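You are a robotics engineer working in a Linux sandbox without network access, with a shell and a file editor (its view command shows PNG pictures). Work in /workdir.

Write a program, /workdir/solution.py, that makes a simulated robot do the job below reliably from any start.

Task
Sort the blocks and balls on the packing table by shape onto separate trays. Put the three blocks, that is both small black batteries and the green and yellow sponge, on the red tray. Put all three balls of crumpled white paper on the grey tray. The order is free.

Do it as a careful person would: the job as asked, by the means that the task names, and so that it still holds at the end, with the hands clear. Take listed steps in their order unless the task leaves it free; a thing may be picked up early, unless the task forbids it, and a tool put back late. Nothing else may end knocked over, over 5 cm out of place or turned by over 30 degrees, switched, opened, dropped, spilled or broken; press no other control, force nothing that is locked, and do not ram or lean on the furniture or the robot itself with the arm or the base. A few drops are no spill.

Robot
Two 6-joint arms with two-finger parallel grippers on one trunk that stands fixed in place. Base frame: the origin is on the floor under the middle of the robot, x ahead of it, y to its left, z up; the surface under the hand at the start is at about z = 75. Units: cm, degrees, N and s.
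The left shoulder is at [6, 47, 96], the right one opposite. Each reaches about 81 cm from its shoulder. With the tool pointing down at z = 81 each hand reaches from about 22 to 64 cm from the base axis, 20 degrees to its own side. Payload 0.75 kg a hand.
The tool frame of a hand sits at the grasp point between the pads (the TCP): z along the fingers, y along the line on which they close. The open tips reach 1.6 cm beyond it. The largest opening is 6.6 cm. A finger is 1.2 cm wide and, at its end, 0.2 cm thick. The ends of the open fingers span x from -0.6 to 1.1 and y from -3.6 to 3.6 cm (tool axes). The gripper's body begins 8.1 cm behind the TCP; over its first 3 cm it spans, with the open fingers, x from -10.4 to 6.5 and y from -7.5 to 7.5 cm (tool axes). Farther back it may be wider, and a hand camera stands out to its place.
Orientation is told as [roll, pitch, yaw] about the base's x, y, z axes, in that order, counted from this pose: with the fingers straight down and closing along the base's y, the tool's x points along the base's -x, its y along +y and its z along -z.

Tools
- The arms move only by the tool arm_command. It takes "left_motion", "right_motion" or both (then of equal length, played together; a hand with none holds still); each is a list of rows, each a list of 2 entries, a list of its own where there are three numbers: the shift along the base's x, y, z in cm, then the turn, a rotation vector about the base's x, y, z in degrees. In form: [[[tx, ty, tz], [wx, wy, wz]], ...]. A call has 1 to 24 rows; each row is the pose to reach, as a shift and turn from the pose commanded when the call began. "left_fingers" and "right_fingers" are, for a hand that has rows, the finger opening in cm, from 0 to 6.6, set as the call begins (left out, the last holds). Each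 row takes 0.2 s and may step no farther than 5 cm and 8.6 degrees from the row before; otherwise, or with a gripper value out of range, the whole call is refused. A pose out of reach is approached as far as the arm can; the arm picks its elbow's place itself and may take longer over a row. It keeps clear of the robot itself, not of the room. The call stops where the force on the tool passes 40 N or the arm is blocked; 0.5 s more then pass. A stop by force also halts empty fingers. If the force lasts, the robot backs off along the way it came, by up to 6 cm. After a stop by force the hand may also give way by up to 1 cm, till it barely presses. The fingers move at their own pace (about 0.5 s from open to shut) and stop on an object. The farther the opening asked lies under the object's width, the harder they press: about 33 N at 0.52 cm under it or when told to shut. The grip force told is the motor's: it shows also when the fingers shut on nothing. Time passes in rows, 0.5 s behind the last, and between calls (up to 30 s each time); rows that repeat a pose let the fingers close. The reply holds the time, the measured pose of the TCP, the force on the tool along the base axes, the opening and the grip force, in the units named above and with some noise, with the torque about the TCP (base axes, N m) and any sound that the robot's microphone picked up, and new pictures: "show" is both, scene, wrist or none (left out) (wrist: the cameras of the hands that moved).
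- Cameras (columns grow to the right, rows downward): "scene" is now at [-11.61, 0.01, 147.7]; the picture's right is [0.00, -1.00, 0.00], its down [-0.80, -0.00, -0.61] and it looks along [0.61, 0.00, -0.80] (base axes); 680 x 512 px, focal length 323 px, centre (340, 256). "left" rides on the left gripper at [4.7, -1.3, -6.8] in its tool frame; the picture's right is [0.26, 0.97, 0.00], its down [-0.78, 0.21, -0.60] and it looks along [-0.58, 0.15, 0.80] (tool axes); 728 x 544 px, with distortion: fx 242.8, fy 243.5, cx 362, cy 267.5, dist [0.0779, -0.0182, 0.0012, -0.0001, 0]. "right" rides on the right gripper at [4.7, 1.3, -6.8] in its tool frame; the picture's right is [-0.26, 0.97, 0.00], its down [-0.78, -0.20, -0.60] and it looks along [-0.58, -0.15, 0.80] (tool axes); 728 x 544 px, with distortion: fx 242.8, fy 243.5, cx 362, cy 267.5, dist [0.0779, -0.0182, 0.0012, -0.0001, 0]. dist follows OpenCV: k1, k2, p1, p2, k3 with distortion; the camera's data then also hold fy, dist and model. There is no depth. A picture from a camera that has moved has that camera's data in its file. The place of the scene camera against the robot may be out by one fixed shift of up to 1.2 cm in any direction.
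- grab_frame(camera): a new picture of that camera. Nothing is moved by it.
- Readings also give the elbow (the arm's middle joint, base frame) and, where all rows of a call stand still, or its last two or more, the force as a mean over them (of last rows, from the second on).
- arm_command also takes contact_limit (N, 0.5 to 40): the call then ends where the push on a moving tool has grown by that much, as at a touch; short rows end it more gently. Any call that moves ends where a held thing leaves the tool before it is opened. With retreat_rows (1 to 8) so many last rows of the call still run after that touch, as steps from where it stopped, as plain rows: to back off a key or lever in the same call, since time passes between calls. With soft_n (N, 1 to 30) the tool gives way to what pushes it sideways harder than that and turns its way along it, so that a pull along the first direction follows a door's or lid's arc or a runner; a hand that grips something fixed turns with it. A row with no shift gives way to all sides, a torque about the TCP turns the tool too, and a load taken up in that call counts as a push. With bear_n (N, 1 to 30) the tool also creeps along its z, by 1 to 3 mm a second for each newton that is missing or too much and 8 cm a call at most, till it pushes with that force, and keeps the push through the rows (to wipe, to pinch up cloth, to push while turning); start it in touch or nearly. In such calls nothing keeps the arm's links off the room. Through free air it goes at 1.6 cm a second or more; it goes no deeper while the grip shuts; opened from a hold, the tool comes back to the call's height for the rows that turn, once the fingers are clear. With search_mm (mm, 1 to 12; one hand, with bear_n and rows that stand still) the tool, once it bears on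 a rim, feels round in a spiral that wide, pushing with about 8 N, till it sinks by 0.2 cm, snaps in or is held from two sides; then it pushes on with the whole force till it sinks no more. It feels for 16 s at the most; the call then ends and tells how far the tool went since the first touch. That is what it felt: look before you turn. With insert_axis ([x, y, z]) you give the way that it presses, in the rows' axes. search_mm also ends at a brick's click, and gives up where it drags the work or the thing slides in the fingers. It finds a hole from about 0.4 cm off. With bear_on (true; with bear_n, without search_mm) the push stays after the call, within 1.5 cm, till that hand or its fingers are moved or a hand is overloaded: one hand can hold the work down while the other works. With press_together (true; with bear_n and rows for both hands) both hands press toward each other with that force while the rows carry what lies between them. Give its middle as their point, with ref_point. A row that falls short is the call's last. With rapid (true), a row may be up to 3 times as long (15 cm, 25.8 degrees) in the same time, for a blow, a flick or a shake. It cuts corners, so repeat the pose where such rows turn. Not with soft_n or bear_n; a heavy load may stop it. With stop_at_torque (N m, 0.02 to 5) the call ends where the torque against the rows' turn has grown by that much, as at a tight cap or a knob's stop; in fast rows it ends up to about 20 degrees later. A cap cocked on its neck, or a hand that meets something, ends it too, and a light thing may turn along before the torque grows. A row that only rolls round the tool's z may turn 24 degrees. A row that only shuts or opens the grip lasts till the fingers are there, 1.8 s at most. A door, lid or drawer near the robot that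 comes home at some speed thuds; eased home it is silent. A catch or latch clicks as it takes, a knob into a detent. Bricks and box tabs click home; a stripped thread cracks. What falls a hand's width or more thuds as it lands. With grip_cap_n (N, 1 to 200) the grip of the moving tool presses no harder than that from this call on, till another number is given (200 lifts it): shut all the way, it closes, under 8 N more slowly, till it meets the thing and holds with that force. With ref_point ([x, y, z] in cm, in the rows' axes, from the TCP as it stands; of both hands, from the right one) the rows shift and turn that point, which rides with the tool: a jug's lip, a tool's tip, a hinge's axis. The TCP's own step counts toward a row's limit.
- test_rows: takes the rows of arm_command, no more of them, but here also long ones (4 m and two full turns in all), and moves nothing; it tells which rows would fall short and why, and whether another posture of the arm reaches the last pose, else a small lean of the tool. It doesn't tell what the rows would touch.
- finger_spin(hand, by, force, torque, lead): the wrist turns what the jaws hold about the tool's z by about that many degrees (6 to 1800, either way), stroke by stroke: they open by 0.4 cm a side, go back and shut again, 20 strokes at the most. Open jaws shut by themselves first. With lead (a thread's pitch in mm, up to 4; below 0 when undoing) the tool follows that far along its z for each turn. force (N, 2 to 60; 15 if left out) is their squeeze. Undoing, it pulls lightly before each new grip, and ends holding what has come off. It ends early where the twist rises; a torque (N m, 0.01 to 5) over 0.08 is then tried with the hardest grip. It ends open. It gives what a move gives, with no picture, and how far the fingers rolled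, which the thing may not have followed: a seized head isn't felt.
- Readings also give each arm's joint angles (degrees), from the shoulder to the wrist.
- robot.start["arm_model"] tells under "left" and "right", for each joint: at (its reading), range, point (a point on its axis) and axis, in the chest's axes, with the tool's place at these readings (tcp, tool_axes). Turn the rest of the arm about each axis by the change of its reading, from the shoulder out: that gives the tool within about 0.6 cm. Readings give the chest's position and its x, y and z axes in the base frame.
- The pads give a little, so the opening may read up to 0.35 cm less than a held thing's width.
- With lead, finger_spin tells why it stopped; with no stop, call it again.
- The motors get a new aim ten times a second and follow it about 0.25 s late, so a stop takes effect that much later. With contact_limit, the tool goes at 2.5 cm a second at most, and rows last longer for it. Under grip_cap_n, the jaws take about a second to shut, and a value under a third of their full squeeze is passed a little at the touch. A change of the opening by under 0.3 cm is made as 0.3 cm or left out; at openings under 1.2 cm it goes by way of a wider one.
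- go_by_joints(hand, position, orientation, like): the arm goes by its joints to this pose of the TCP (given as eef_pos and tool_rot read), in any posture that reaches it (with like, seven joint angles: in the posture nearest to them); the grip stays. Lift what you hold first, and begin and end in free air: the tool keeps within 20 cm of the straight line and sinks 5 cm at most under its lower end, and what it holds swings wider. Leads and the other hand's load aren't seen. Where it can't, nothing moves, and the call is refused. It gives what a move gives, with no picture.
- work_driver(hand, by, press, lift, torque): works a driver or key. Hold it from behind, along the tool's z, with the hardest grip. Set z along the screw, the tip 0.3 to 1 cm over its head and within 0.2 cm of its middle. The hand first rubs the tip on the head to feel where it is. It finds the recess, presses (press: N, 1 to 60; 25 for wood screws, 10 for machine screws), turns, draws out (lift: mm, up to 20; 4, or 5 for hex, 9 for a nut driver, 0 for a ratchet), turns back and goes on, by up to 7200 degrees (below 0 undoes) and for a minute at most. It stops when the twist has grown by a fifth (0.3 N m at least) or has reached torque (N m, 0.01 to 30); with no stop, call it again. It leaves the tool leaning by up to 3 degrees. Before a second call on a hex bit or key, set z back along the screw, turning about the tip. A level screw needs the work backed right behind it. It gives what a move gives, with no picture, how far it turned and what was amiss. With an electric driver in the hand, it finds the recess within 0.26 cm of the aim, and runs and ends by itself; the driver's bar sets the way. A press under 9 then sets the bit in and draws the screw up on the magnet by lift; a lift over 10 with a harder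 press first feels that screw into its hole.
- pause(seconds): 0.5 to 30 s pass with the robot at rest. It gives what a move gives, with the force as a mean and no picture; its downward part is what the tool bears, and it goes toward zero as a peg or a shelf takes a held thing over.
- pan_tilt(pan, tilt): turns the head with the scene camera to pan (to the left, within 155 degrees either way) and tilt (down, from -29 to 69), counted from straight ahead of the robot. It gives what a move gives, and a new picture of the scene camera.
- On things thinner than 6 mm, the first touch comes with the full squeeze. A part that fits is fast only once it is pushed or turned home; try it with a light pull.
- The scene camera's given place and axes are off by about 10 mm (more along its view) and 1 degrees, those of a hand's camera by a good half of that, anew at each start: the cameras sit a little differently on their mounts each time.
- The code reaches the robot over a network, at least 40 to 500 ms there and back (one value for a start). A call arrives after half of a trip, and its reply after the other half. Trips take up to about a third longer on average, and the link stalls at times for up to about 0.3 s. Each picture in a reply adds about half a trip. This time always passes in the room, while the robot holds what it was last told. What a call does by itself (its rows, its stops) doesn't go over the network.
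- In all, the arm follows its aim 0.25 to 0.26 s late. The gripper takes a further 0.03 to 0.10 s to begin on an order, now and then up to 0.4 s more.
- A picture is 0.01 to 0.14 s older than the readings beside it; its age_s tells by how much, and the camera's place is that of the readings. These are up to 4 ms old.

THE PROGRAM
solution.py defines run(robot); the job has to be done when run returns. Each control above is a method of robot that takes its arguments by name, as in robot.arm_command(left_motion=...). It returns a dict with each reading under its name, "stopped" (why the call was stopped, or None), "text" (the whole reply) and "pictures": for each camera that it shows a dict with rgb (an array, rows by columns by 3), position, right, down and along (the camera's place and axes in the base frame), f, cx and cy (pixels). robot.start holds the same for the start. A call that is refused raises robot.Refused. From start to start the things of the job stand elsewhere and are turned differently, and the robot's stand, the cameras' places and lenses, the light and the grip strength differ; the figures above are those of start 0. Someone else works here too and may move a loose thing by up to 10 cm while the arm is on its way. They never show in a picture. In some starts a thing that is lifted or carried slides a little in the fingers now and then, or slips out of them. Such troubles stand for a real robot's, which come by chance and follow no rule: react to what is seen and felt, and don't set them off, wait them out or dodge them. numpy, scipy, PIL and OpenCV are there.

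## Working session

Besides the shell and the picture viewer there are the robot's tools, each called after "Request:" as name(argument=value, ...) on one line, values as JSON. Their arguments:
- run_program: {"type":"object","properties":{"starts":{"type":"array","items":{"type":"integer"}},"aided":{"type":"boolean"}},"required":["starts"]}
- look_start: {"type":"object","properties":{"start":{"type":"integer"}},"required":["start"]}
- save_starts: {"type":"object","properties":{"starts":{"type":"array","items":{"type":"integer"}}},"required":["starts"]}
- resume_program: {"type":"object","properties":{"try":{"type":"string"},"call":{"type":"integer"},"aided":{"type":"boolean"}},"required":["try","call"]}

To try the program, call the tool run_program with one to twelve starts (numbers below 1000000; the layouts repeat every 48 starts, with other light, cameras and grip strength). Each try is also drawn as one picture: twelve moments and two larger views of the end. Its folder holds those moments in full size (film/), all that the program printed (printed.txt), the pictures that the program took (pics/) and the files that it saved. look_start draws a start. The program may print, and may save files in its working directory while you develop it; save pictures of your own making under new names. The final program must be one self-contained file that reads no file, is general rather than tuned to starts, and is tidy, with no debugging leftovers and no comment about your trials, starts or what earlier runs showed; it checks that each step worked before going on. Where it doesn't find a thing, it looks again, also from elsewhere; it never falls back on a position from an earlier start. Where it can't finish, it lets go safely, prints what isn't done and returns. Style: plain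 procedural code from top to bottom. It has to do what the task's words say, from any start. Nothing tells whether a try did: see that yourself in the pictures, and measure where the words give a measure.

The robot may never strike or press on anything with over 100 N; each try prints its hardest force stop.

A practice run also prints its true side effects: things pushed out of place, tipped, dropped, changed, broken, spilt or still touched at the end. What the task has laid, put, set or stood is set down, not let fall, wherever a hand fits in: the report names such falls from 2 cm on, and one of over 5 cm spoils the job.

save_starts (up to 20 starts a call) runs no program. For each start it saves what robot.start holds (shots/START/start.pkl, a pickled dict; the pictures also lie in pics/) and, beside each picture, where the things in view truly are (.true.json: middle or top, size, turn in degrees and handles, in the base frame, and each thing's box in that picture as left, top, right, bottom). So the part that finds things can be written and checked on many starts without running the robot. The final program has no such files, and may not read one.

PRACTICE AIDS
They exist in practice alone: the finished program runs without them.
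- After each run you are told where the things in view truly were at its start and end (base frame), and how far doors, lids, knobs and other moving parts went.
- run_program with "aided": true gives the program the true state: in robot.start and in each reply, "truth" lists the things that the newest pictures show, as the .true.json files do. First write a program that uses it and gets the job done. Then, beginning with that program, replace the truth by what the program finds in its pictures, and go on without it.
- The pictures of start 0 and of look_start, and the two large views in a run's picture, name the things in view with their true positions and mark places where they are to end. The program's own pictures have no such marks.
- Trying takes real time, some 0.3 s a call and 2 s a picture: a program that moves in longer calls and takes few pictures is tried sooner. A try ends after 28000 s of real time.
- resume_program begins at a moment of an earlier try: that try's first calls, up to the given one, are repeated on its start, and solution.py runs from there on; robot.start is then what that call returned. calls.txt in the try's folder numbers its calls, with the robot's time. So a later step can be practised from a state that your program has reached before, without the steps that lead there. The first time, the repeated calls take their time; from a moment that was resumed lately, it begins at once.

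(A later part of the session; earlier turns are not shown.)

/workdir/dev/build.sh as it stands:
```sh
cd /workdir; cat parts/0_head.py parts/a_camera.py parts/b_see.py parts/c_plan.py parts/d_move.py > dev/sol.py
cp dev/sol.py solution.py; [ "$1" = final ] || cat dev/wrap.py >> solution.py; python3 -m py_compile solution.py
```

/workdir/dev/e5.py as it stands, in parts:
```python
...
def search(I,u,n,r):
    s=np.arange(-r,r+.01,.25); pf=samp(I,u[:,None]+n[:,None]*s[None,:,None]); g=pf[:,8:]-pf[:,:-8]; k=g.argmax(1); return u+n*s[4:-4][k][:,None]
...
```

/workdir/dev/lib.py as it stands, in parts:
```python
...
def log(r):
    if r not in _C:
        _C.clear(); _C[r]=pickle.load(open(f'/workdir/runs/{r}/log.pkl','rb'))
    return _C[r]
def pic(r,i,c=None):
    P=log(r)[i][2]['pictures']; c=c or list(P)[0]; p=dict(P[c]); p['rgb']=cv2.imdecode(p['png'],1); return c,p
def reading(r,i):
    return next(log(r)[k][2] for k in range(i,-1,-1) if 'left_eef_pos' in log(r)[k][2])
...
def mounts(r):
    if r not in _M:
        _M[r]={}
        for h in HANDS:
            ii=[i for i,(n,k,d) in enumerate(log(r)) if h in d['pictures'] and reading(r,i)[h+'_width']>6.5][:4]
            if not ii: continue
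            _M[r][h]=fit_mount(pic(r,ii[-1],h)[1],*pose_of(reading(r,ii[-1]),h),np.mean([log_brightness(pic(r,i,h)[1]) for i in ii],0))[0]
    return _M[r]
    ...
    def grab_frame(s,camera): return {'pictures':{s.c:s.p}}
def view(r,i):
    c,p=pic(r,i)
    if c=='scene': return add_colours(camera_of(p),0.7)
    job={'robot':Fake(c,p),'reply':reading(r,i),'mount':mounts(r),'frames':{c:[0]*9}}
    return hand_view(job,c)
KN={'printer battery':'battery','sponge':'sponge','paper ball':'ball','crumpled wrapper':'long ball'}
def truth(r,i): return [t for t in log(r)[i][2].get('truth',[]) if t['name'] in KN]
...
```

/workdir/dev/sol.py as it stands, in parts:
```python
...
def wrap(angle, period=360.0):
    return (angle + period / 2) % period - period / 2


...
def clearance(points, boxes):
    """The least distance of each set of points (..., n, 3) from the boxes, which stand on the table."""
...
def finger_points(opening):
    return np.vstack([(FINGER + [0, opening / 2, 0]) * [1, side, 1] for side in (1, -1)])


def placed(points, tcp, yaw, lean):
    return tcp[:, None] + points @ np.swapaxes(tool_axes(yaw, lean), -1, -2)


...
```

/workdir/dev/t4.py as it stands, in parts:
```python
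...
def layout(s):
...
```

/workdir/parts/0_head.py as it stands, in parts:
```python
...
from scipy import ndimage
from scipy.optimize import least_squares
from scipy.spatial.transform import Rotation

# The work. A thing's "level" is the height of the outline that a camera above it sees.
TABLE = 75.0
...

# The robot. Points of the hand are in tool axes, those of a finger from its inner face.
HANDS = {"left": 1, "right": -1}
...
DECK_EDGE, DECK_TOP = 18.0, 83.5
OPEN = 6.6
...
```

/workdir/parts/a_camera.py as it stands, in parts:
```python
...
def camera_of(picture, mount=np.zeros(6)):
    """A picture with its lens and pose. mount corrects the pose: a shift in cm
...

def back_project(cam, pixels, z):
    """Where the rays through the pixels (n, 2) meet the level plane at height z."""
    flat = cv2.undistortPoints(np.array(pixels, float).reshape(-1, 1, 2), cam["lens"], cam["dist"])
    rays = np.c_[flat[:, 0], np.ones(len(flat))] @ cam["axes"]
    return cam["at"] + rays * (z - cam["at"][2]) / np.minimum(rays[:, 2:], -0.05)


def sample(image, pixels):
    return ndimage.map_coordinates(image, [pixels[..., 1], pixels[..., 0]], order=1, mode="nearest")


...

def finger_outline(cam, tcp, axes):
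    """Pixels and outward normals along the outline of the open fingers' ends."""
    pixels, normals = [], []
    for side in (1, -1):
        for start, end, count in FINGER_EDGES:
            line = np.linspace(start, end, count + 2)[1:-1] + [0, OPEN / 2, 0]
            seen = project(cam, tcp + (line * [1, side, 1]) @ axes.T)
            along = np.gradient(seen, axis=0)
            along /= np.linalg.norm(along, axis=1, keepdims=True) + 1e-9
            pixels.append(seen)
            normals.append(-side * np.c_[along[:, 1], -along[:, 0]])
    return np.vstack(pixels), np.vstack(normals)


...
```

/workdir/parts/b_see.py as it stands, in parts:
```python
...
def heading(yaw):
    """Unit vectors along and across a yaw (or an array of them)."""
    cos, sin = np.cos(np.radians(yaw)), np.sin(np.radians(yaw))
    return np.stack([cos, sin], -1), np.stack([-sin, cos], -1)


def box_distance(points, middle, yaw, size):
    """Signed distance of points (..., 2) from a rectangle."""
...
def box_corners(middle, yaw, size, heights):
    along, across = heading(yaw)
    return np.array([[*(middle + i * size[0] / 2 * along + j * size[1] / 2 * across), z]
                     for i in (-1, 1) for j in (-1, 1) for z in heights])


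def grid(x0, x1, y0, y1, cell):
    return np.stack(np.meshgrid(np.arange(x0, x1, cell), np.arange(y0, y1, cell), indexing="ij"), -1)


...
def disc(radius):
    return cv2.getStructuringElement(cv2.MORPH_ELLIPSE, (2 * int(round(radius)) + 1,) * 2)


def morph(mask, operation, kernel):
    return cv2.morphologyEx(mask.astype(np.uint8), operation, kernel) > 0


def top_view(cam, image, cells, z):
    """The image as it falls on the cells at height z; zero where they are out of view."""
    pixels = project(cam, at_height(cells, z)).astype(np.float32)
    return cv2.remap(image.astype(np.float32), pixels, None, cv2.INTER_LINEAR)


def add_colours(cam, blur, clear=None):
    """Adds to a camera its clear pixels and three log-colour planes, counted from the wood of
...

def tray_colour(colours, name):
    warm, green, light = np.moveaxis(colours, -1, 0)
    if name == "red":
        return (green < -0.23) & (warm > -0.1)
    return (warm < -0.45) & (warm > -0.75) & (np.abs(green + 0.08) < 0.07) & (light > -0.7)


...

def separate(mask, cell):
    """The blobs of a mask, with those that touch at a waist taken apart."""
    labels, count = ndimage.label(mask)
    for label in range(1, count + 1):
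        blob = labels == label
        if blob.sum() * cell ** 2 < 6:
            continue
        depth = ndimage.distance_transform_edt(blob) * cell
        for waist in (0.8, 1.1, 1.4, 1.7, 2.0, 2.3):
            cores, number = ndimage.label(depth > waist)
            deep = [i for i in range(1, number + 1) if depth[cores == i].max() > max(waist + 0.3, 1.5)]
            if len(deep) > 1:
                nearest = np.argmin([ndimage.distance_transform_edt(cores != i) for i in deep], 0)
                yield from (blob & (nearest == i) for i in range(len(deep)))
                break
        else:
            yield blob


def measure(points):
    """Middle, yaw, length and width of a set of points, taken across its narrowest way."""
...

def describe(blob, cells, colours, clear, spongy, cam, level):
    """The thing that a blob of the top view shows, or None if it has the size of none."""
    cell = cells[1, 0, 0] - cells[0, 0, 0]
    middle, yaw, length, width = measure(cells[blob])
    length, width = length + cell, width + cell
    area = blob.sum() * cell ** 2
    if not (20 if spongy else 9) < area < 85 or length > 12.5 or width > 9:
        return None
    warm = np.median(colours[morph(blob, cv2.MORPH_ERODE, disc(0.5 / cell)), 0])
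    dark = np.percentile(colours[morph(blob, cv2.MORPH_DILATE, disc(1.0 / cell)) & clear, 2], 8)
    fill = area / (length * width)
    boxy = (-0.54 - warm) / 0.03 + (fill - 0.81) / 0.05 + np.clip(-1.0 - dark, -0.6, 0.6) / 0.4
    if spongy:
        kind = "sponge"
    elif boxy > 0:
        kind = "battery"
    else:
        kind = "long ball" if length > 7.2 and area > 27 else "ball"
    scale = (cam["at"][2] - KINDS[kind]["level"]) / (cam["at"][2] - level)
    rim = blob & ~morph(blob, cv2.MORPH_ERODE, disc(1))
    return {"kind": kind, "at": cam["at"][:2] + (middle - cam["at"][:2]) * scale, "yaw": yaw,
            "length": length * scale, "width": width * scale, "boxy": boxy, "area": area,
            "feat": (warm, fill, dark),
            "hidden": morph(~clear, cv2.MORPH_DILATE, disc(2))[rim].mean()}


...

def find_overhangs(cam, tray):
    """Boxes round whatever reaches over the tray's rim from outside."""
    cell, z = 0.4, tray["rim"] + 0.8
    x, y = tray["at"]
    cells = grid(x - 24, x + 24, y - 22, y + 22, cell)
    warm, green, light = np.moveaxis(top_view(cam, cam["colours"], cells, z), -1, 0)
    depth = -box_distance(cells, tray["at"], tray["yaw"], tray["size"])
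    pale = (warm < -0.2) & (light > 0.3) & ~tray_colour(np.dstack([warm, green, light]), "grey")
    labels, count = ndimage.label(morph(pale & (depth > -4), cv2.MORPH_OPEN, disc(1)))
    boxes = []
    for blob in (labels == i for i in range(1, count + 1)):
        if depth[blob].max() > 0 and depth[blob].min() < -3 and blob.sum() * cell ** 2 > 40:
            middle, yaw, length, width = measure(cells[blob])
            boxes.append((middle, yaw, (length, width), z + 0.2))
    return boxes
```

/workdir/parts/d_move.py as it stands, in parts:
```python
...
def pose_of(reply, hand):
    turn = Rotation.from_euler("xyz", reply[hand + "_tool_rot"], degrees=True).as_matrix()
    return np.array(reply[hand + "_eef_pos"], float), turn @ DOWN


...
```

View /tmp/a.png

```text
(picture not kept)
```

```bash
cd /workdir; python3 - <<'E'
import sys; sys.argv=['x']; __name__='m'
exec(open('dev/t4.py').read())
for s in range(48):
    trays,todo,flap=layout(s)
    o=[f"{t['kind']}({t['at'][0]:.1f},{t['at'][1]:.0f})y{wrap(t['yaw'],180):.0f}" for t in todo if t['at'][0]<25.5]
    if o or len(todo)<6: print(s,len(todo),*o,end=' | ')
E
cat > solution.py <<'E'
import numpy as np, re, pickle
from scipy.spatial.transform import Rotation as R
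def run(robot):
    r=robot.start; p0=np.array(r['left_eef_pos']); R0=R.from_euler('xyz',r['left_tool_rot'],degrees=True)
    out={}
    xs=np.arange(29,16.9,-0.6)
    first=True
    for y,z in ((15,77.5),(15,78.5),(38,77.5)):
      for yaw in (0,-30,-60,-90,-120,-150,-180,30,60,90):
        for lean in ((-20,-10,0,10,20,30) if (y,z)==(15,77.5) else (0,)):
            rv=lambda f: (R.from_euler('yz',[-lean*f,yaw*f],degrees=True)*R0.inv()).as_rotvec(degrees=True).tolist()
            rows=[[(np.array([34,y,92])-p0).tolist(),rv(.5)],[(np.array([32,y,88])-p0).tolist(),rv(1)]]+[[(np.array([x,y,z])-p0).tolist(),rv(1)] for x in xs]
            try: t=robot.test_rows(left_motion=rows)['text']
            except robot.Refused as e: t='REFUSED '+str(e)
            out[y,z,yaw,lean]=t
    pickle.dump(out,open('map.pkl','wb'))
E
```

```text
1 6 battery(25.1,2)y60 | 2 6 ball(25.2,-3)y59 | 3 6 battery(25.4,-25)y-83 long ball(25.1,19)y17 | 5 6 long ball(23.9,20)y-66 | 6 6 long ball(22.6,18)y24 | 7 6 battery(24.1,-21)y-66 | 12 6 battery(24.3,-12)y-41 | 17 6 battery(22.9,-20)y52 | 18 6 battery(24.4,-16)y14 battery(21.4,17)y10 long ball(24.0,31)y13 ball(22.5,4)y-71 | 19 6 battery(23.7,-3)y-42 battery(24.1,11)y-76 | 20 6 battery(22.7,-11)y19 | 21 6 battery(23.2,-16)y-56 | 24 6 battery(22.1,-17)y20 | 26 6 battery(24.6,13)y-87 long ball(24.1,25)y-85 ball(25.2,4)y-50 | 28 6 long ball(23.5,18)y-72 | 29 6 battery(24.7,-20)y-65 ball(23.8,24)y-79 | 31 6 battery(23.6,4)y-84 | 32 6 battery(25.2,-26)y-87 | 33 6 battery(24.8,-17)y7 battery(21.8,6)y-65 | 34 6 battery(25.3,-1)y-16 | 35 6 long ball(23.1,16)y-68 | 36 6 battery(23.5,6)y11 | 40 6 battery(22.9,15)y80 | 41 6 battery(23.9,2)y75 | 42 6 battery(24.8,-22)y65 | 43 6 battery(23.6,-21)y46 | 45 6 long ball(23.6,19)y-38 | 
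```

Request:
resume_program(try="008_start5", call=1)

```text
start 5: the program ran to its end; ended at 7 s after 80 calls; force stops 0; side effects: none; picture: runs/012_start5/film.png
truly, at the start (base frame, cm): printer battery middle [28.1, -17.7, 76.5], turned 13.0 degrees; red tray top [64.3, -6.7, 75.3], turned -93.0 degrees; printer battery middle [27.6, 5.6, 76.5], turned -34.0 degrees; sponge middle [35.9, -31.1, 76.6]; crumpled wrapper middle [23.9, 20.0, 77.0], turned -66.0 degrees; grey tray top [58.0, 16.5, 75.4], turned -90.0 degrees; paper ball middle [38.4, -4.0, 77.2], turned -89.0 degrees; paper ball middle [40.3, 25.8, 77.2], turned 162.0 degrees; mailer box left flap middle [60.7, -20.4, 80.8], turned to 180.1 degrees (shut 0.0, open 180.0); green pass sticker middle [50.0, 30.1, 75.1], turned -90.0 degrees; grey tray middle [58.0, 16.5, 76.5], turned -90.0 degrees; green pass sticker middle [55.0, 30.5, 75.1], turned -80.0 degrees; sticker sheet middle [55.0, 30.5, 75.0], turned -86.0 degrees; red tray middle [64.3, -6.7, 77.5], turned -93.0 degrees; long wrapped lamp middle [60.6, -27.3, 77.4], turned -89.0 degrees; short wrapped lamp middle [59.3, -32.3, 77.4], turned -88.0 degrees
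truly, at the end (base frame, cm): printer battery middle [28.1, -17.7, 76.5], turned 13.0 degrees; red tray top [64.3, -6.7, 75.3], turned -93.0 degrees; printer battery middle [27.6, 5.6, 76.5], turned -34.0 degrees; sponge middle [35.9, -31.1, 76.6]; crumpled wrapper middle [23.9, 20.0, 77.0], turned -66.0 degrees; grey tray top [58.0, 16.5, 75.4], turned -90.0 degrees; paper ball middle [38.4, -4.0, 77.2], turned -89.0 degrees; paper ball middle [40.3, 25.8, 77.2], turned 162.0 degrees; mailer box left flap middle [60.7, -20.4, 80.8], turned to 180.1 degrees (shut 0.0, open 180.0); parcel scale middle [59.5, 51.5, 75.9], turned -90.0 degrees; red tray middle [64.3, -6.7, 77.5], turned -93.0 degrees; long wrapped lamp middle [60.6, -27.3, 77.4], turned -89.0 degrees; green pass sticker middle [50.0, 30.1, 75.1], turned -90.0 degrees; short wrapped lamp middle [59.3, -32.3, 77.4], turned -88.0 degrees; green pass sticker middle [55.0, 30.5, 75.1], turned -80.0 degrees; sticker sheet middle [55.0, 30.5, 75.0], turned -86.0 degrees
truly, parts that move: mailer box left flap turns from 0 (shut) to 180 (open) degrees: 180.1 at the start, 180.1 to 180.1 on the way, 180.1 at the end
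```

```bash
cd /workdir; python3 - <<'E'
import pickle,re
m=pickle.load(open('runs/012_start5/map.pkl','rb'))
print(m[15,77.5,0,0]); print(); print(m[15,77.5,-90,0]); print(); print(m[15,77.5,-150,20])
E
```

```text
left hand would fall short: row 18, 19, 20, 21, 22, 23 (row 18: the arm would meet the robot's body; short by 0.4 cm and 0.0 degrees; no clear posture reaches the last pose from here)

left hand would fall short: row 13, 14, 15, 16, 17, 18, 19, 20, 21, 22, 23 (row 13: the arm would meet the robot's body; short by 0.4 cm and 0.0 degrees; no clear posture reaches the last pose from here)

left hand would fall short: row 17, 18, 19, 20, 21, 22, 23 (row 17: the arm would meet the robot's body; short by 0.5 cm and 0.0 degrees; no clear posture reaches the last pose from here)
```

```bash
cd /workdir; cat > dev/map.py <<'E'
exec(open('/workdir/dev/lib.py').read())
import re
m=pickle.load(open('runs/012_start5/map.pkl','rb'))
xs=np.arange(29,16.9,-0.6); rows={}
deck=[(np.array([17.6-20,0]),0.,(40,200),83.3)]
for (y,z,yaw,lean),t in m.items():
    g=re.search(r'\(row (\d+): ([^;]*); short by ([\d.]+)',t)
    if not g: s=t[:14]
    else:
        k=int(g[1])
        if k<3: s='r%d %s'%(k,g[2][-10:])
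        else:
            x=xs[k-3]+float(g[3]); tcp=np.array([[x,y,z]])
            s='%.1f f%.1f b%.1f%s'%(x,clearance(placed(finger_points(6.6),tcp,[yaw],[lean]),deck)[0],clearance(placed(BODY,tcp,[yaw],[lean]),deck)[0],'' if 'body' in g[2] else '?')
    rows.setdefault((y,z,yaw),[]).append(s.ljust(16))
for k,v in rows.items(): print(str(k).ljust(18),*v)
E
python3 dev/map.py
```

```text
(15, 77.5, 0)      18.8 f-0.3 b1.9  19.5 f-0.5 b1.5  20.4 f-0.4 b0.9  21.3 f-0.2 b-0.1 26.5 f4.4 b0.2   27.3 f4.7 b0.2  
(15, 77.5, -30)    21.4 f-0.2 b1.4  22.3 f-0.1 b1.3  23.0 f-0.1 b0.9  23.7 f-0.1 b-0.1 25.9 f1.6 b-0.3  26.9 f2.2 b0.1  
(15, 77.5, -60)    23.3 f0.2 b1.4   23.7 f0.2 b1.3   24.1 f0.1 b1.0   24.5 f0.2 b0.5   24.9 f0.3 b-0.3  26.4 f1.5 b-0.5 
(15, 77.5, -90)    23.5 f0.4 b-0.3  23.4 f0.3 b0.5   23.4 f0.3 b1.0   23.5 f0.4 b0.5   23.5 f0.4 b-0.3  24.8 f1.7 b-0.3 
(15, 77.5, -120)   24.8 f0.7 b-0.8  24.4 f0.6 b0.4   23.9 f0.5 b1.0   23.4 f0.4 b1.2   23.0 f0.5 b1.2   22.4 f0.3 b1.1  
(15, 77.5, -150)   24.3 f0.8 b-1.7  23.5 f0.5 b0.4   22.7 f0.4 b1.0   21.9 f0.3 b1.3   21.1 f0.2 b1.4   20.5 f0.2 b1.4  
(15, 77.5, -180)   r2  shoulder)    r2  shoulder)    r2  shoulder)    19.2 f0.0 b1.4   18.5 f0.1 b1.7   18.5 f0.3 b2.5  
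(15, 77.5, 30)     21.4 f-0.2 b1.4  22.3 f-0.1 b1.3  23.0 f-0.1 b0.9  23.7 f-0.1 b-0.1 24.8 f0.5 b-0.8  25.7 f1.0 b-1.1 
(15, 77.5, 60)     23.3 f0.2 b1.4   23.7 f0.2 b1.3   24.1 f0.1 b1.0   24.5 f0.2 b0.5   24.9 f0.3 b-0.3  26.4 f1.5 b-0.5 
(15, 77.5, 90)     23.5 f0.4 b-0.3  23.5 f0.4 b0.5   23.4 f0.3 b1.0   23.5 f0.4 b0.5   23.5 f0.4 b-0.3  24.8 f1.7 b-0.3 
(15, 78.5, 0)      20.1 f-0.3 b1.9 
(15, 78.5, -30)    22.7 f-0.3 b1.9 
(15, 78.5, -60)    23.9 f-0.1 b2.0 
(15, 78.5, -90)    23.5 f0.4 b2.0  
(15, 78.5, -120)   23.7 f0.3 b2.0  
(15, 78.5, -150)   22.4 f0.1 b2.0  
(15, 78.5, -180)   r2  shoulder)   
(15, 78.5, 30)     22.8 f-0.3 b1.9 
(15, 78.5, 60)     23.9 f-0.1 b2.0 
(15, 78.5, 90)     23.5 f0.4 b2.0  
(38, 77.5, 0)      20.4 f-0.4 b0.9 
(38, 77.5, -30)    23.0 f-0.1 b0.9 
(38, 77.5, -60)    24.2 f0.2 b1.0  
(38, 77.5, -90)    23.6 f0.5 b1.0  
(38, 77.5, -120)   24.0 f0.6 b1.0  
(38, 77.5, -150)   22.7 f0.4 b1.0  
(38, 77.5, -180)   r2  shoulder)   
(38, 77.5, 30)     23.1 f-0.0 b0.9 
(38, 77.5, 60)     24.2 f0.2 b1.0  
(38, 77.5, 90)     23.6 f0.5 b1.0  
```

```bash
cd /workdir; cat > solution.py <<'E'
import numpy as np, re, pickle
from scipy.spatial.transform import Rotation as R
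def run(robot):
    out={}
    xs=np.arange(29,16.9,-0.6)
    for w in (6.6,5.4):
      r=robot.arm_command(left_motion=[[[0,0,0],[0,0,0]]]*3,left_fingers=w); p0=np.array(r['left_eef_pos']); R0=R.from_euler('xyz',r['left_tool_rot'],degrees=True)
      for yaw in (-45,-65,-90,-115):
       for lean in (-10,0,15):
        for roll in (0,-10,-20):
            y,z=10,77.5-roll/40
            rv=lambda f: (R.from_euler('yxz',[-lean*f,roll*f,yaw*f],degrees=True)*R0.inv()).as_rotvec(degrees=True).tolist()
            rows=[[(np.array([34,y,92])-p0).tolist(),rv(.5)],[(np.array([32,y,88])-p0).tolist(),rv(1)]]+[[(np.array([x,y,z])-p0).tolist(),rv(1)] for x in xs]
            out[w,yaw,lean,roll]=robot.test_rows(left_motion=rows)['text']
    pickle.dump(out,open('map.pkl','wb'))
E
python3 - <<'E'
import sys; sys.argv=['x']
exec(open('/workdir/dev/lib.py').read())
for r in ['007_start2','008_start2','008_start4','008_start5','008_start6']:
    seen={}
    for i,(n,k,d) in enumerate(log(r)):
        for t in d.get('truth',[]):
            if 'scene' in d['pictures'] and (t['name'] in KN or 'tray' in t['name']) and 'centre' in t: seen.setdefault(i,[]).append((t['name'][-7:],*t['centre'][:2]))
    prev=None
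    for i,v in seen.items():
        if prev: 
            new=[a for a in v if min(np.hypot(a[1]-b[1],a[2]-b[2]) for b in prev)>1 and a[1]<44]
            if new: print(r,i,new)
        prev=v
E
```

```text
008_start6 314 [('wrapper', 32.3, -5.7)]
```

Request:
resume_program(try="008_start5", call=1)

```text
start 5: the program ran to its end; ended at 9 s after 74 calls; force stops 0; side effects: none; picture: runs/013_start5/film.png
truly, at the start (base frame, cm): printer battery middle [28.1, -17.7, 76.5], turned 13.0 degrees; red tray top [64.3, -6.7, 75.3], turned -93.0 degrees; printer battery middle [27.6, 5.6, 76.5], turned -34.0 degrees; sponge middle [35.9, -31.1, 76.6]; crumpled wrapper middle [23.9, 20.0, 77.0], turned -66.0 degrees; grey tray top [58.0, 16.5, 75.4], turned -90.0 degrees; paper ball middle [38.4, -4.0, 77.2], turned -89.0 degrees; paper ball middle [40.3, 25.8, 77.2], turned 162.0 degrees; mailer box left flap middle [60.7, -20.4, 80.8], turned to 180.1 degrees (shut 0.0, open 180.0); green pass sticker middle [50.0, 30.1, 75.1], turned -90.0 degrees; grey tray middle [58.0, 16.5, 76.5], turned -90.0 degrees; green pass sticker middle [55.0, 30.5, 75.1], turned -80.0 degrees; sticker sheet middle [55.0, 30.5, 75.0], turned -86.0 degrees; red tray middle [64.3, -6.7, 77.5], turned -93.0 degrees; long wrapped lamp middle [60.6, -27.3, 77.4], turned -89.0 degrees; short wrapped lamp middle [59.3, -32.3, 77.4], turned -88.0 degrees
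truly, at the end (base frame, cm): printer battery middle [28.1, -17.7, 76.5], turned 13.0 degrees; red tray top [64.3, -6.7, 75.3], turned -93.0 degrees; printer battery middle [27.6, 5.6, 76.5], turned -34.0 degrees; sponge middle [35.9, -31.1, 76.6]; crumpled wrapper middle [23.9, 20.0, 77.0], turned -66.0 degrees; grey tray top [58.0, 16.5, 75.4], turned -90.0 degrees; paper ball middle [38.4, -4.0, 77.2], turned -89.0 degrees; paper ball middle [40.3, 25.8, 77.2], turned 162.0 degrees; mailer box left flap middle [60.7, -20.4, 80.8], turned to 180.1 degrees (shut 0.0, open 180.0); parcel scale middle [59.5, 51.5, 75.9], turned -90.0 degrees; red tray middle [64.3, -6.7, 77.5], turned -93.0 degrees; long wrapped lamp middle [60.6, -27.3, 77.4], turned -89.0 degrees; green pass sticker middle [50.0, 30.1, 75.1], turned -90.0 degrees; short wrapped lamp middle [59.3, -32.3, 77.4], turned -88.0 degrees; green pass sticker middle [55.0, 30.5, 75.1], turned -80.0 degrees; sticker sheet middle [55.0, 30.5, 75.0], turned -86.0 degrees
truly, parts that move: mailer box left flap turns from 0 (shut) to 180 (open) degrees: 180.1 at the start, 180.1 to 180.1 on the way, 180.1 at the end
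```

```bash
cd /workdir; cat > dev/map.py <<'E'
exec(open('/workdir/dev/lib.py').read())
import re
m=pickle.load(open('runs/013_start5/map.pkl','rb'))
xs=np.arange(29,16.9,-0.6); rows={}
deck=[(np.array([17.6-20,0]),0.,(40,200),83.3)]
for (w,yaw,lean,roll),t in m.items():
    g=re.search(r'\(row (\d+): ([^;]*); short by ([\d.]+)',t)
    k=int(g[1]); x=xs[k-3]+float(g[3]); tcp=np.array([x,10,77.5-roll/40])
    A=Rotation.from_euler('yxz',[-lean,roll,yaw],degrees=True).as_matrix()@DOWN
    s='%.1f f%.1f'%(x,clearance((tcp+finger_points(w)@A.T)[None],deck)[0])
    rows.setdefault((w,yaw),[]).append(s.ljust(11))
for k,v in rows.items(): print(str(k).ljust(12),*v)
E
python3 dev/map.py
```

```text
(6.6, -45)   23.2 f0.0   22.1 f0.2   21.4 f0.0   23.8 f0.0   22.9 f-0.2  21.8 f0.0   24.7 f0.2   24.1 f0.1   22.8 f-0.1 
(6.6, -65)   23.8 f0.2   22.7 f0.3   21.9 f0.2   24.2 f0.3   23.1 f-0.1  22.1 f0.1   24.7 f0.3   23.9 f0.1   22.7 f-0.1 
(6.6, -90)   23.6 f0.5   22.7 f0.6   21.8 f0.3   23.6 f0.5   22.6 f0.4   21.7 f0.1   23.6 f0.5   22.8 f0.4   21.9 f0.2  
(6.6, -115)  24.4 f0.7   23.4 f0.4   22.5 f0.4   24.0 f0.6   23.1 f0.5   22.1 f0.4   23.4 f0.5   22.4 f0.4   21.6 f0.2  
(5.4, -45)   22.8 f0.1   21.8 f0.2   21.1 f0.1   23.4 f0.1   22.5 f-0.2  21.5 f0.1   24.3 f0.2   23.7 f0.1   22.8 f-0.2 
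(5.4, -65)   23.3 f0.3   22.3 f0.2   21.3 f0.1   23.7 f0.3   22.7 f0.1   21.7 f0.2   24.2 f0.4   23.5 f0.3   22.4 f-0.1 
(5.4, -90)   23.0 f0.5   22.1 f0.6   21.3 f0.3   23.0 f0.5   22.1 f0.5   21.2 f0.2   23.1 f0.6   22.2 f0.4   21.4 f0.2  
(5.4, -115)  23.9 f0.7   23.1 f0.6   22.1 f0.4   23.5 f0.6   22.5 f0.4   21.7 f0.5   22.9 f0.6   21.9 f0.4   21.2 f0.3  
```

```bash
cd /workdir; mkdir -p old1; cp parts/* old1/
python3 - <<'E'
p='parts/0_head.py'; s=open(p).read()
a=s.index('# The work.'); b=s.index('# The robot.')
s=s[:a]+'''# The work. "round" is the radius of a thing's corners, "grip" the force to hold it with.
TABLE = 75.0
TRAYS = {"red": {"size": (34.0, 22.0), "top": 80.0},
         "grey": {"size": (24.0, 20.0), "top": 78.0}}
TRAY_FLOOR = 0.35
KINDS = {"sponge": {"size": (9.0, 6.0), "top": 78.2, "round": 0.5, "tray": "red", "count": 1, "grip": 8},
         "battery": {"size": (7.0, 4.0), "top": 78.0, "round": 0.0, "tray": "red", "count": 2, "grip": 20},
         "long ball": {"size": (9.0, 5.0), "top": 79.0, "round": 2.3, "tray": "grey", "count": 1, "grip": 10},
         "ball": {"size": (5.5, 5.2), "top": 79.5, "round": 2.5, "tray": "grey", "count": 2, "grip": 10}}

'''+s[b:]
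s=s.replace("from scipy.optimize import least_squares","from scipy.optimize import least_squares, minimize")
open(p,'w').write(s)
p='parts/a_camera.py'; s=open(p).read()
a=s.index('def back_project'); b=s.index('def sample')
s=s[:a]+s[b:]
s=s.replace('def finger_outline(cam, tcp, axes):','def finger_outline(cam, tcp, axes, opening=OPEN):').replace("+ [0, OPEN / 2, 0]","+ [0, opening / 2, 0]").replace("of the open fingers' ends","of the fingers' ends")
s+='''def finger_mask(cam, tcp, axes, opening):
    """The pixels that the fingers, and the hand behind them, may cover."""
    height, width = cam["rgb"].shape[:2]
    mask = np.zeros((height, width), np.uint8)
    outlines = sorted(np.split(finger_outline(cam, tcp, axes, opening)[0], 2), key=lambda line: line[:, 0].mean())
    for outline, side in zip(outlines, (0, width)):
        foot = outline[-1] + 4 * (outline[-1] - outline[-8])
        polygon = np.vstack([outline, foot, (side, height + 200), (side, outline[0, 1] - 25)])
        cv2.fillPoly(mask, [polygon.round().astype(np.int32)], 1)
    return morph(mask, cv2.MORPH_DILATE, disc(3))


'''
open(p,'w').write(s)

p='parts/b_see.py'; s=open(p).read()
keep=lambda a,b: s[s.index('def '+a):s.index('def '+b)]
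new=s[:s.index('def tray_colour')]+'''def cell_size(cells):
    return cells[1, 0, 0] - cells[0, 0, 0]


def on_level(cam, points, level):
    """Where the camera's rays through the points meet a level."""
    return cam["at"][:2] + (points[:, :2] - cam["at"][:2]) * (cam["at"][2] - level) / (cam["at"][2] - points[:, 2:])


def cover(cam, cells, level, points):
    """How far each cell of a top view lies within the outline of a convex body, from 0 to 1."""
    corners = (on_level(cam, points, level) - cells[0, 0])[:, ::-1] / cell_size(cells)
    hull = cv2.convexHull(np.clip(corners * 16, -1e6, 1e6).astype(np.int32))
    return cv2.fillConvexPoly(np.zeros(cells.shape[:2], np.uint8), hull, 255, cv2.LINE_AA, 4) / np.float32(255)


def body_of(thing, at, yaw):
    """Points of a tray's or thing's body, and of the part of it that surely shows its colour:
    glossy walls mirror what lies around them."""
    if thing.get("round", 0) < 2:
        return (box_corners(at, yaw, thing["size"], z) for z in ([TABLE, thing["top"]], [thing["top"]]))
    turn, rise = np.meshgrid(np.radians(np.arange(0, 360, 20)), np.radians([-25, 0, 25, 50, 75]))
    ring = np.c_[(np.cos(turn) * np.cos(rise)).ravel(), (np.sin(turn) * np.cos(rise)).ravel()]
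    points = np.c_[at + (ring * thing["size"] / 2) @ np.array(heading(yaw)),
                   TABLE + (thing["top"] - TABLE) * (1 + np.sin(rise).ravel()) / 2]
    return points, points


def fit_body(cam, cells, level, thing, own, ground, stiffness=0.0):
    """Shifts and turns a tray or thing until it covers the cells of its own colour and none of the
    ground. Cells that are neither may hide it. Returns it with the areas that speak for and against."""
    cell, lever = cell_size(cells), np.radians(thing["size"][0] / 2)
    own, ground = (cv2.GaussianBlur(mask.astype(np.float32), (0, 0), 0.3 / cell) * cell ** 2 for mask in (own, ground))

    def areas(change):
        body, face = body_of(thing, thing["at"] + change[:2], thing["yaw"] + change[2] / lever)
        return np.vdot(own, cover(cam, cells, level, body)), np.vdot(ground, cover(cam, cells, level, face))

    def misfit(change):
        covered, clash = areas(change)
        return clash - covered + stiffness * np.linalg.norm(change)

    change = np.zeros(3)
    for reach in (2.0, -0.6):
        simplex = change + reach * np.vstack([np.zeros(3), np.eye(3)])
        change = minimize(misfit, change, method="Nelder-Mead",
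                          options={"initial_simplex": simplex, "xatol": 0.02, "fatol": 0.02}).x
    covered, clash = areas(change)
    return {**thing, "at": thing["at"] + change[:2], "yaw": thing["yaw"] + change[2] / lever,
            "covered": covered, "clash": clash + own.sum() - covered}


def tray_colour(colours, name):
    warm, green, light = np.moveaxis(colours, -1, 0)
    if name == "red":
        return (green < -0.23) & (warm > -0.1) & (light > -2.5)
    return (warm < -0.42) & (warm > -0.8) & (np.abs(green + 0.08) < 0.08) & (light > -0.9)


def wood_colour(colours):
    warm, green, light = np.moveaxis(colours, -1, 0)
    return (warm > -0.22) & (np.abs(green) < 0.12) & (light > -1.2)


def fit_tray(cam, tray, near, radius):
    """Fits a tray to what a camera shows of it, mainly within a radius of a place."""
    (x, y), level = tray["at"], tray["top"]
    cells = grid(x - 28, x + 26, y - 22, y + 22, 0.2)
    colours = top_view(cam, cam["colours"], cells, level)
    weight = (top_view(cam, cam["clear"], cells, level) > 0.99) / (1 + (np.linalg.norm(cells - near, axis=-1) / radius) ** 4)
    own, ground = tray_colour(colours, tray["name"]), wood_colour(colours)
    if tray["name"] == "grey":
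        own &= morph(own, cv2.MORPH_OPEN, disc(2))
        ground |= tray_colour(colours, "red") & (box_distance(cells, tray["at"], tray["yaw"], tray["size"]) > -3)
    return fit_body(cam, cells, level, tray, own * weight, ground * weight, 0.3)


def find_tray(cam, name):
    """The patch of a tray's colour and size that stands out best from what lies around it."""
    cell = 0.5
    cells = grid(15, 105, -65, 65, cell)
    mask = tray_colour(top_view(cam, cam["colours"], cells, TRAYS[name]["top"]), name)
    size = np.array(TRAYS[name]["size"]) / cell
    inside = ndimage.uniform_filter(mask.astype(float), size.astype(int))
    around = ndimage.uniform_filter(mask.astype(float), (size + 8).astype(int))
    score = inside * size.prod() * 2.5 - around * (size + 8).prod() * 1.5
    best = np.unravel_index(score.argmax(), score.shape)
    if inside[best] < 0.5:
        return None
    tray = {"name": name, "at": cells[best], "yaw": 0.0, **TRAYS[name]}
    return fit_tray(cam, tray, tray["at"] - [tray["size"][0] / 2, 0], 25.0)


'''+keep('separate','measure')+keep('measure','describe')+'''def identify(cam, cells, level, blob, colours, ground, spongy):
    """The thing that a blob of the top view shows, or None if it has the size of none."""
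    cell = cell_size(cells)
    middle, yaw, length, width = measure(cells[blob])
    area = blob.sum() * cell ** 2
    if not (20 if spongy else 9) < area < 95 or length > 13 or width > 10:
        return None
    crop = tuple(slice(max(int(i.min() - 4 / cell), 0), int(i.max() + 4 / cell)) for i in np.nonzero(blob))
    cells, blob, colours, ground = cells[crop], blob[crop], colours[crop], ground[crop]
    fits = {kind: fit_body(cam, cells, level, {"kind": kind, "at": middle, "yaw": yaw, **KINDS[kind]}, blob, ground, 0.1)
            for kind in (["sponge"] if spongy else ["battery", "long ball", "ball"])}
    if spongy:
        return fits["sponge"]
    paper = min(fits["long ball"], fits["ball"], key=lambda fit: fit["clash"])
    core = morph(blob, cv2.MORPH_ERODE, disc(0.4 / cell))
    fringe = morph(blob, cv2.MORPH_DILATE, disc(1.0 / cell))
    around = morph(blob, cv2.MORPH_DILATE, disc(3.0 / cell)) & ~fringe & ground
    light = colours[..., 2] - (np.median(colours[around, 2]) if around.any() else 0)
    feat = [np.median(colours[core, 0]), np.median(colours[core, 1]), *np.percentile(light[core], [10, 50, 90]), np.percentile(light[fringe & (blob | ground)], 8),
            area / (length + cell) / (width + cell), fits["battery"]["clash"], fits["long ball"]["clash"], fits["ball"]["clash"], area]
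    boxy = (-0.54 - feat[0]) / 0.03 + (feat[6] - 0.81) / 0.05
    return {**(fits["battery"] if boxy > 0 else paper), "feat": feat, "fits": fits, "boxy": boxy}


def find_things(cam, cells, trays):
    """The things that a camera shows within the cells."""
    cell, level = cell_size(cells), 78.0
    colours = top_view(cam, cam["colours"], cells, level)
    warm, green, light = np.moveaxis(colours, -1, 0)
    deck = box_corners(np.array([DECK_EDGE - 15, cam["at"][1]]), 0.0, (30, 200), [TABLE, DECK_TOP])
    clear = (top_view(cam, cam["clear"], cells, level) > 0.99) & (cover(cam, cells, level, deck) == 0)
    spongy = clear & (green > 0.17) & (light > -1.6)
    plain = clear & (warm < -0.25) & ~spongy
    # What is plain and wider than any thing is furniture, such as the grey tray. Things on it are brighter.
    furniture = ndimage.distance_transform_edt(ndimage.binary_fill_holes(plain)) * cell > 4.3
    furniture = plain & (ndimage.distance_transform_edt(~furniture) * cell < 5.3) & furniture.any()
    bright = light - ndimage.grey_opening(light, (int(8 / cell),) * 2) > 0.3
    plain &= ~furniture | bright
    things = []
    for mask in (spongy, plain):
        solid = ndimage.binary_fill_holes(morph(mask, cv2.MORPH_CLOSE, disc(0.25 / cell)))
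        for blob in separate(morph(solid, cv2.MORPH_OPEN, disc(0.7 / cell)), cell):
            if in_work_area(cells[blob].mean(0), trays):
                things.append(identify(cam, cells, level, blob, colours, clear & ~solid, mask is spongy))
    return [thing for thing in things if thing]


def tray_under(xy, trays):
    """The name of the tray that a place lies in, or None."""
    return next((name for name, tray in trays.items()
                 if box_distance(xy, tray["at"], tray["yaw"], tray["size"]) < -1.5), None)


def in_work_area(xy, trays):
    """Whether a place is in a tray or on the free table before the trays and the stock beside them."""
    fronts = [tray["at"][0] - tray["size"][0] / 2 for tray in trays.values()]
    front = fronts[1] if xy[1] > trays["grey"]["at"][1] - 10 else max(fronts)
    return (DECK_EDGE < xy[0] < front + 0.5 and abs(xy[1]) < 58) or tray_under(xy, trays) is not None


'''+s[s.index('def find_overhangs'):].replace('tray["rim"]','tray["top"]')
open(p,'w').write(new)
E
sed -i 's/^def view(r,i):/def view0(r,i):/' dev/lib.py
cat >> dev/lib.py <<'E'
def view(r,i):
    c,p=pic(r,i)
    if c=='scene': return add_colours(camera_of(p),0.7)
    cam=camera_of(p,mounts(r)[c]); rd=reading(r,i)
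    return add_colours(cam,1.5,~finger_mask(cam,*pose_of(rd,c),rd[c+'_width']))
def true_trays(r,i):
    o={}
    for k in list(range(i,-1,-1))+list(range(i,len(log(r)))):
        for t in log(r)[k][2].get('truth',[]):
            if t['name'] in('red tray','grey tray') and 'top' in t and t['name'][:-5] not in o:
                n=t['name'][:-5]; o[n]=dict(name=n,at=np.array(t['top'][:2]),yaw=wrap(t['yaw']+90,180),**TRAYS[n])
        if len(o)==2: break
    return {n:o[n] for n in TRAYS}
def tyaw(t):
    k=KN[t['name']]
    return measure(np.array(t['corners'])[:,:2])[1] if k=='sponge' else t['yaw']+90*(k=='battery')
E
cat > dev/e1.py <<'E'
"""scene evaluation on logs: tray errors, thing errors, misses; collects features"""
exec(open('/workdir/dev/lib.py').read())
F=[]
for r in sys.argv[1:]:
    ii=[k for k,(n,_,d) in enumerate(log(r)) if 'scene' in d['pictures'] and n=='grab_frame']
    for j,i in enumerate(ii):
        cam=view(r,i); T=true_trays(r,i); t0=time.time(); trays={n:find_tray(cam,n) for n in TRAYS}
        if not all(trays.values()): print(r,i,'NO TRAY'); continue
        th=find_things(cam,grid(12,90,-66,66,0.25),trays); sh=np.mean([trays[n]['at']-T[n]['at'] for n in T],0)
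        o=[];E=[]; used=set()
        for t in truth(r,i):
            c=np.array(t['centre'][:2]); m=min(th,key=lambda a:np.linalg.norm(a['at']-sh-c),default=None); k=KN[t['name']]
            if m is None or np.linalg.norm(m['at']-sh-c)>3.5: o.append(f"MISS {k}{t['centre']}"); continue
            used.add(id(m))
            if 'feat' in m: F.append((r,i,k,tray_under(c,T),m['feat']))
            if m['kind']!=k: o.append(f"{k}{c}->{m['kind']}")
            f=m.get('fits',{}).get(k,m); e=f['at']-sh-c; ey=0 if k=='ball' else wrap(f['yaw']-tyaw(t),180); E.append(e)
            if np.linalg.norm(e)>1.5 or abs(ey)>12: o.append(f"{k}{c} e{e} y{ey:.0f}")
        o+=[f"EXTRA {m['kind']}{m['at']}" for m in th if id(m) not in used]
        if j==0: print(r,i,*[f"{n} {trays[n]['at']-T[n]['at']} {trays[n]['yaw']-T[n]['yaw']:.1f}" for n in T],'things-trays',np.mean(E,0),np.std(E,0),f'{time.time()-t0:.1f}s')
        if o: print('   ',i,*o)
pickle.dump(F,open('/tmp/F_scene.pkl','wb'))
E
python3 dev/e1.py 007_start2 008_start4 008_start5 008_start6
```

```text
Traceback (most recent call last):
  File "/workdir/dev/e1.py", line 9, in <module>
    th=find_things(cam,grid(12,90,-66,66,0.25),trays); sh=np.mean([trays[n]['at']-T[n]['at'] for n in T],0)
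  File "<string>", line 225, in find_things
  File "<string>", line 159, in in_work_area
IndexError: only integers, slices (`:`), ellipsis (`...`), numpy.newaxis (`None`) and integer or boolean arrays are valid indices
```

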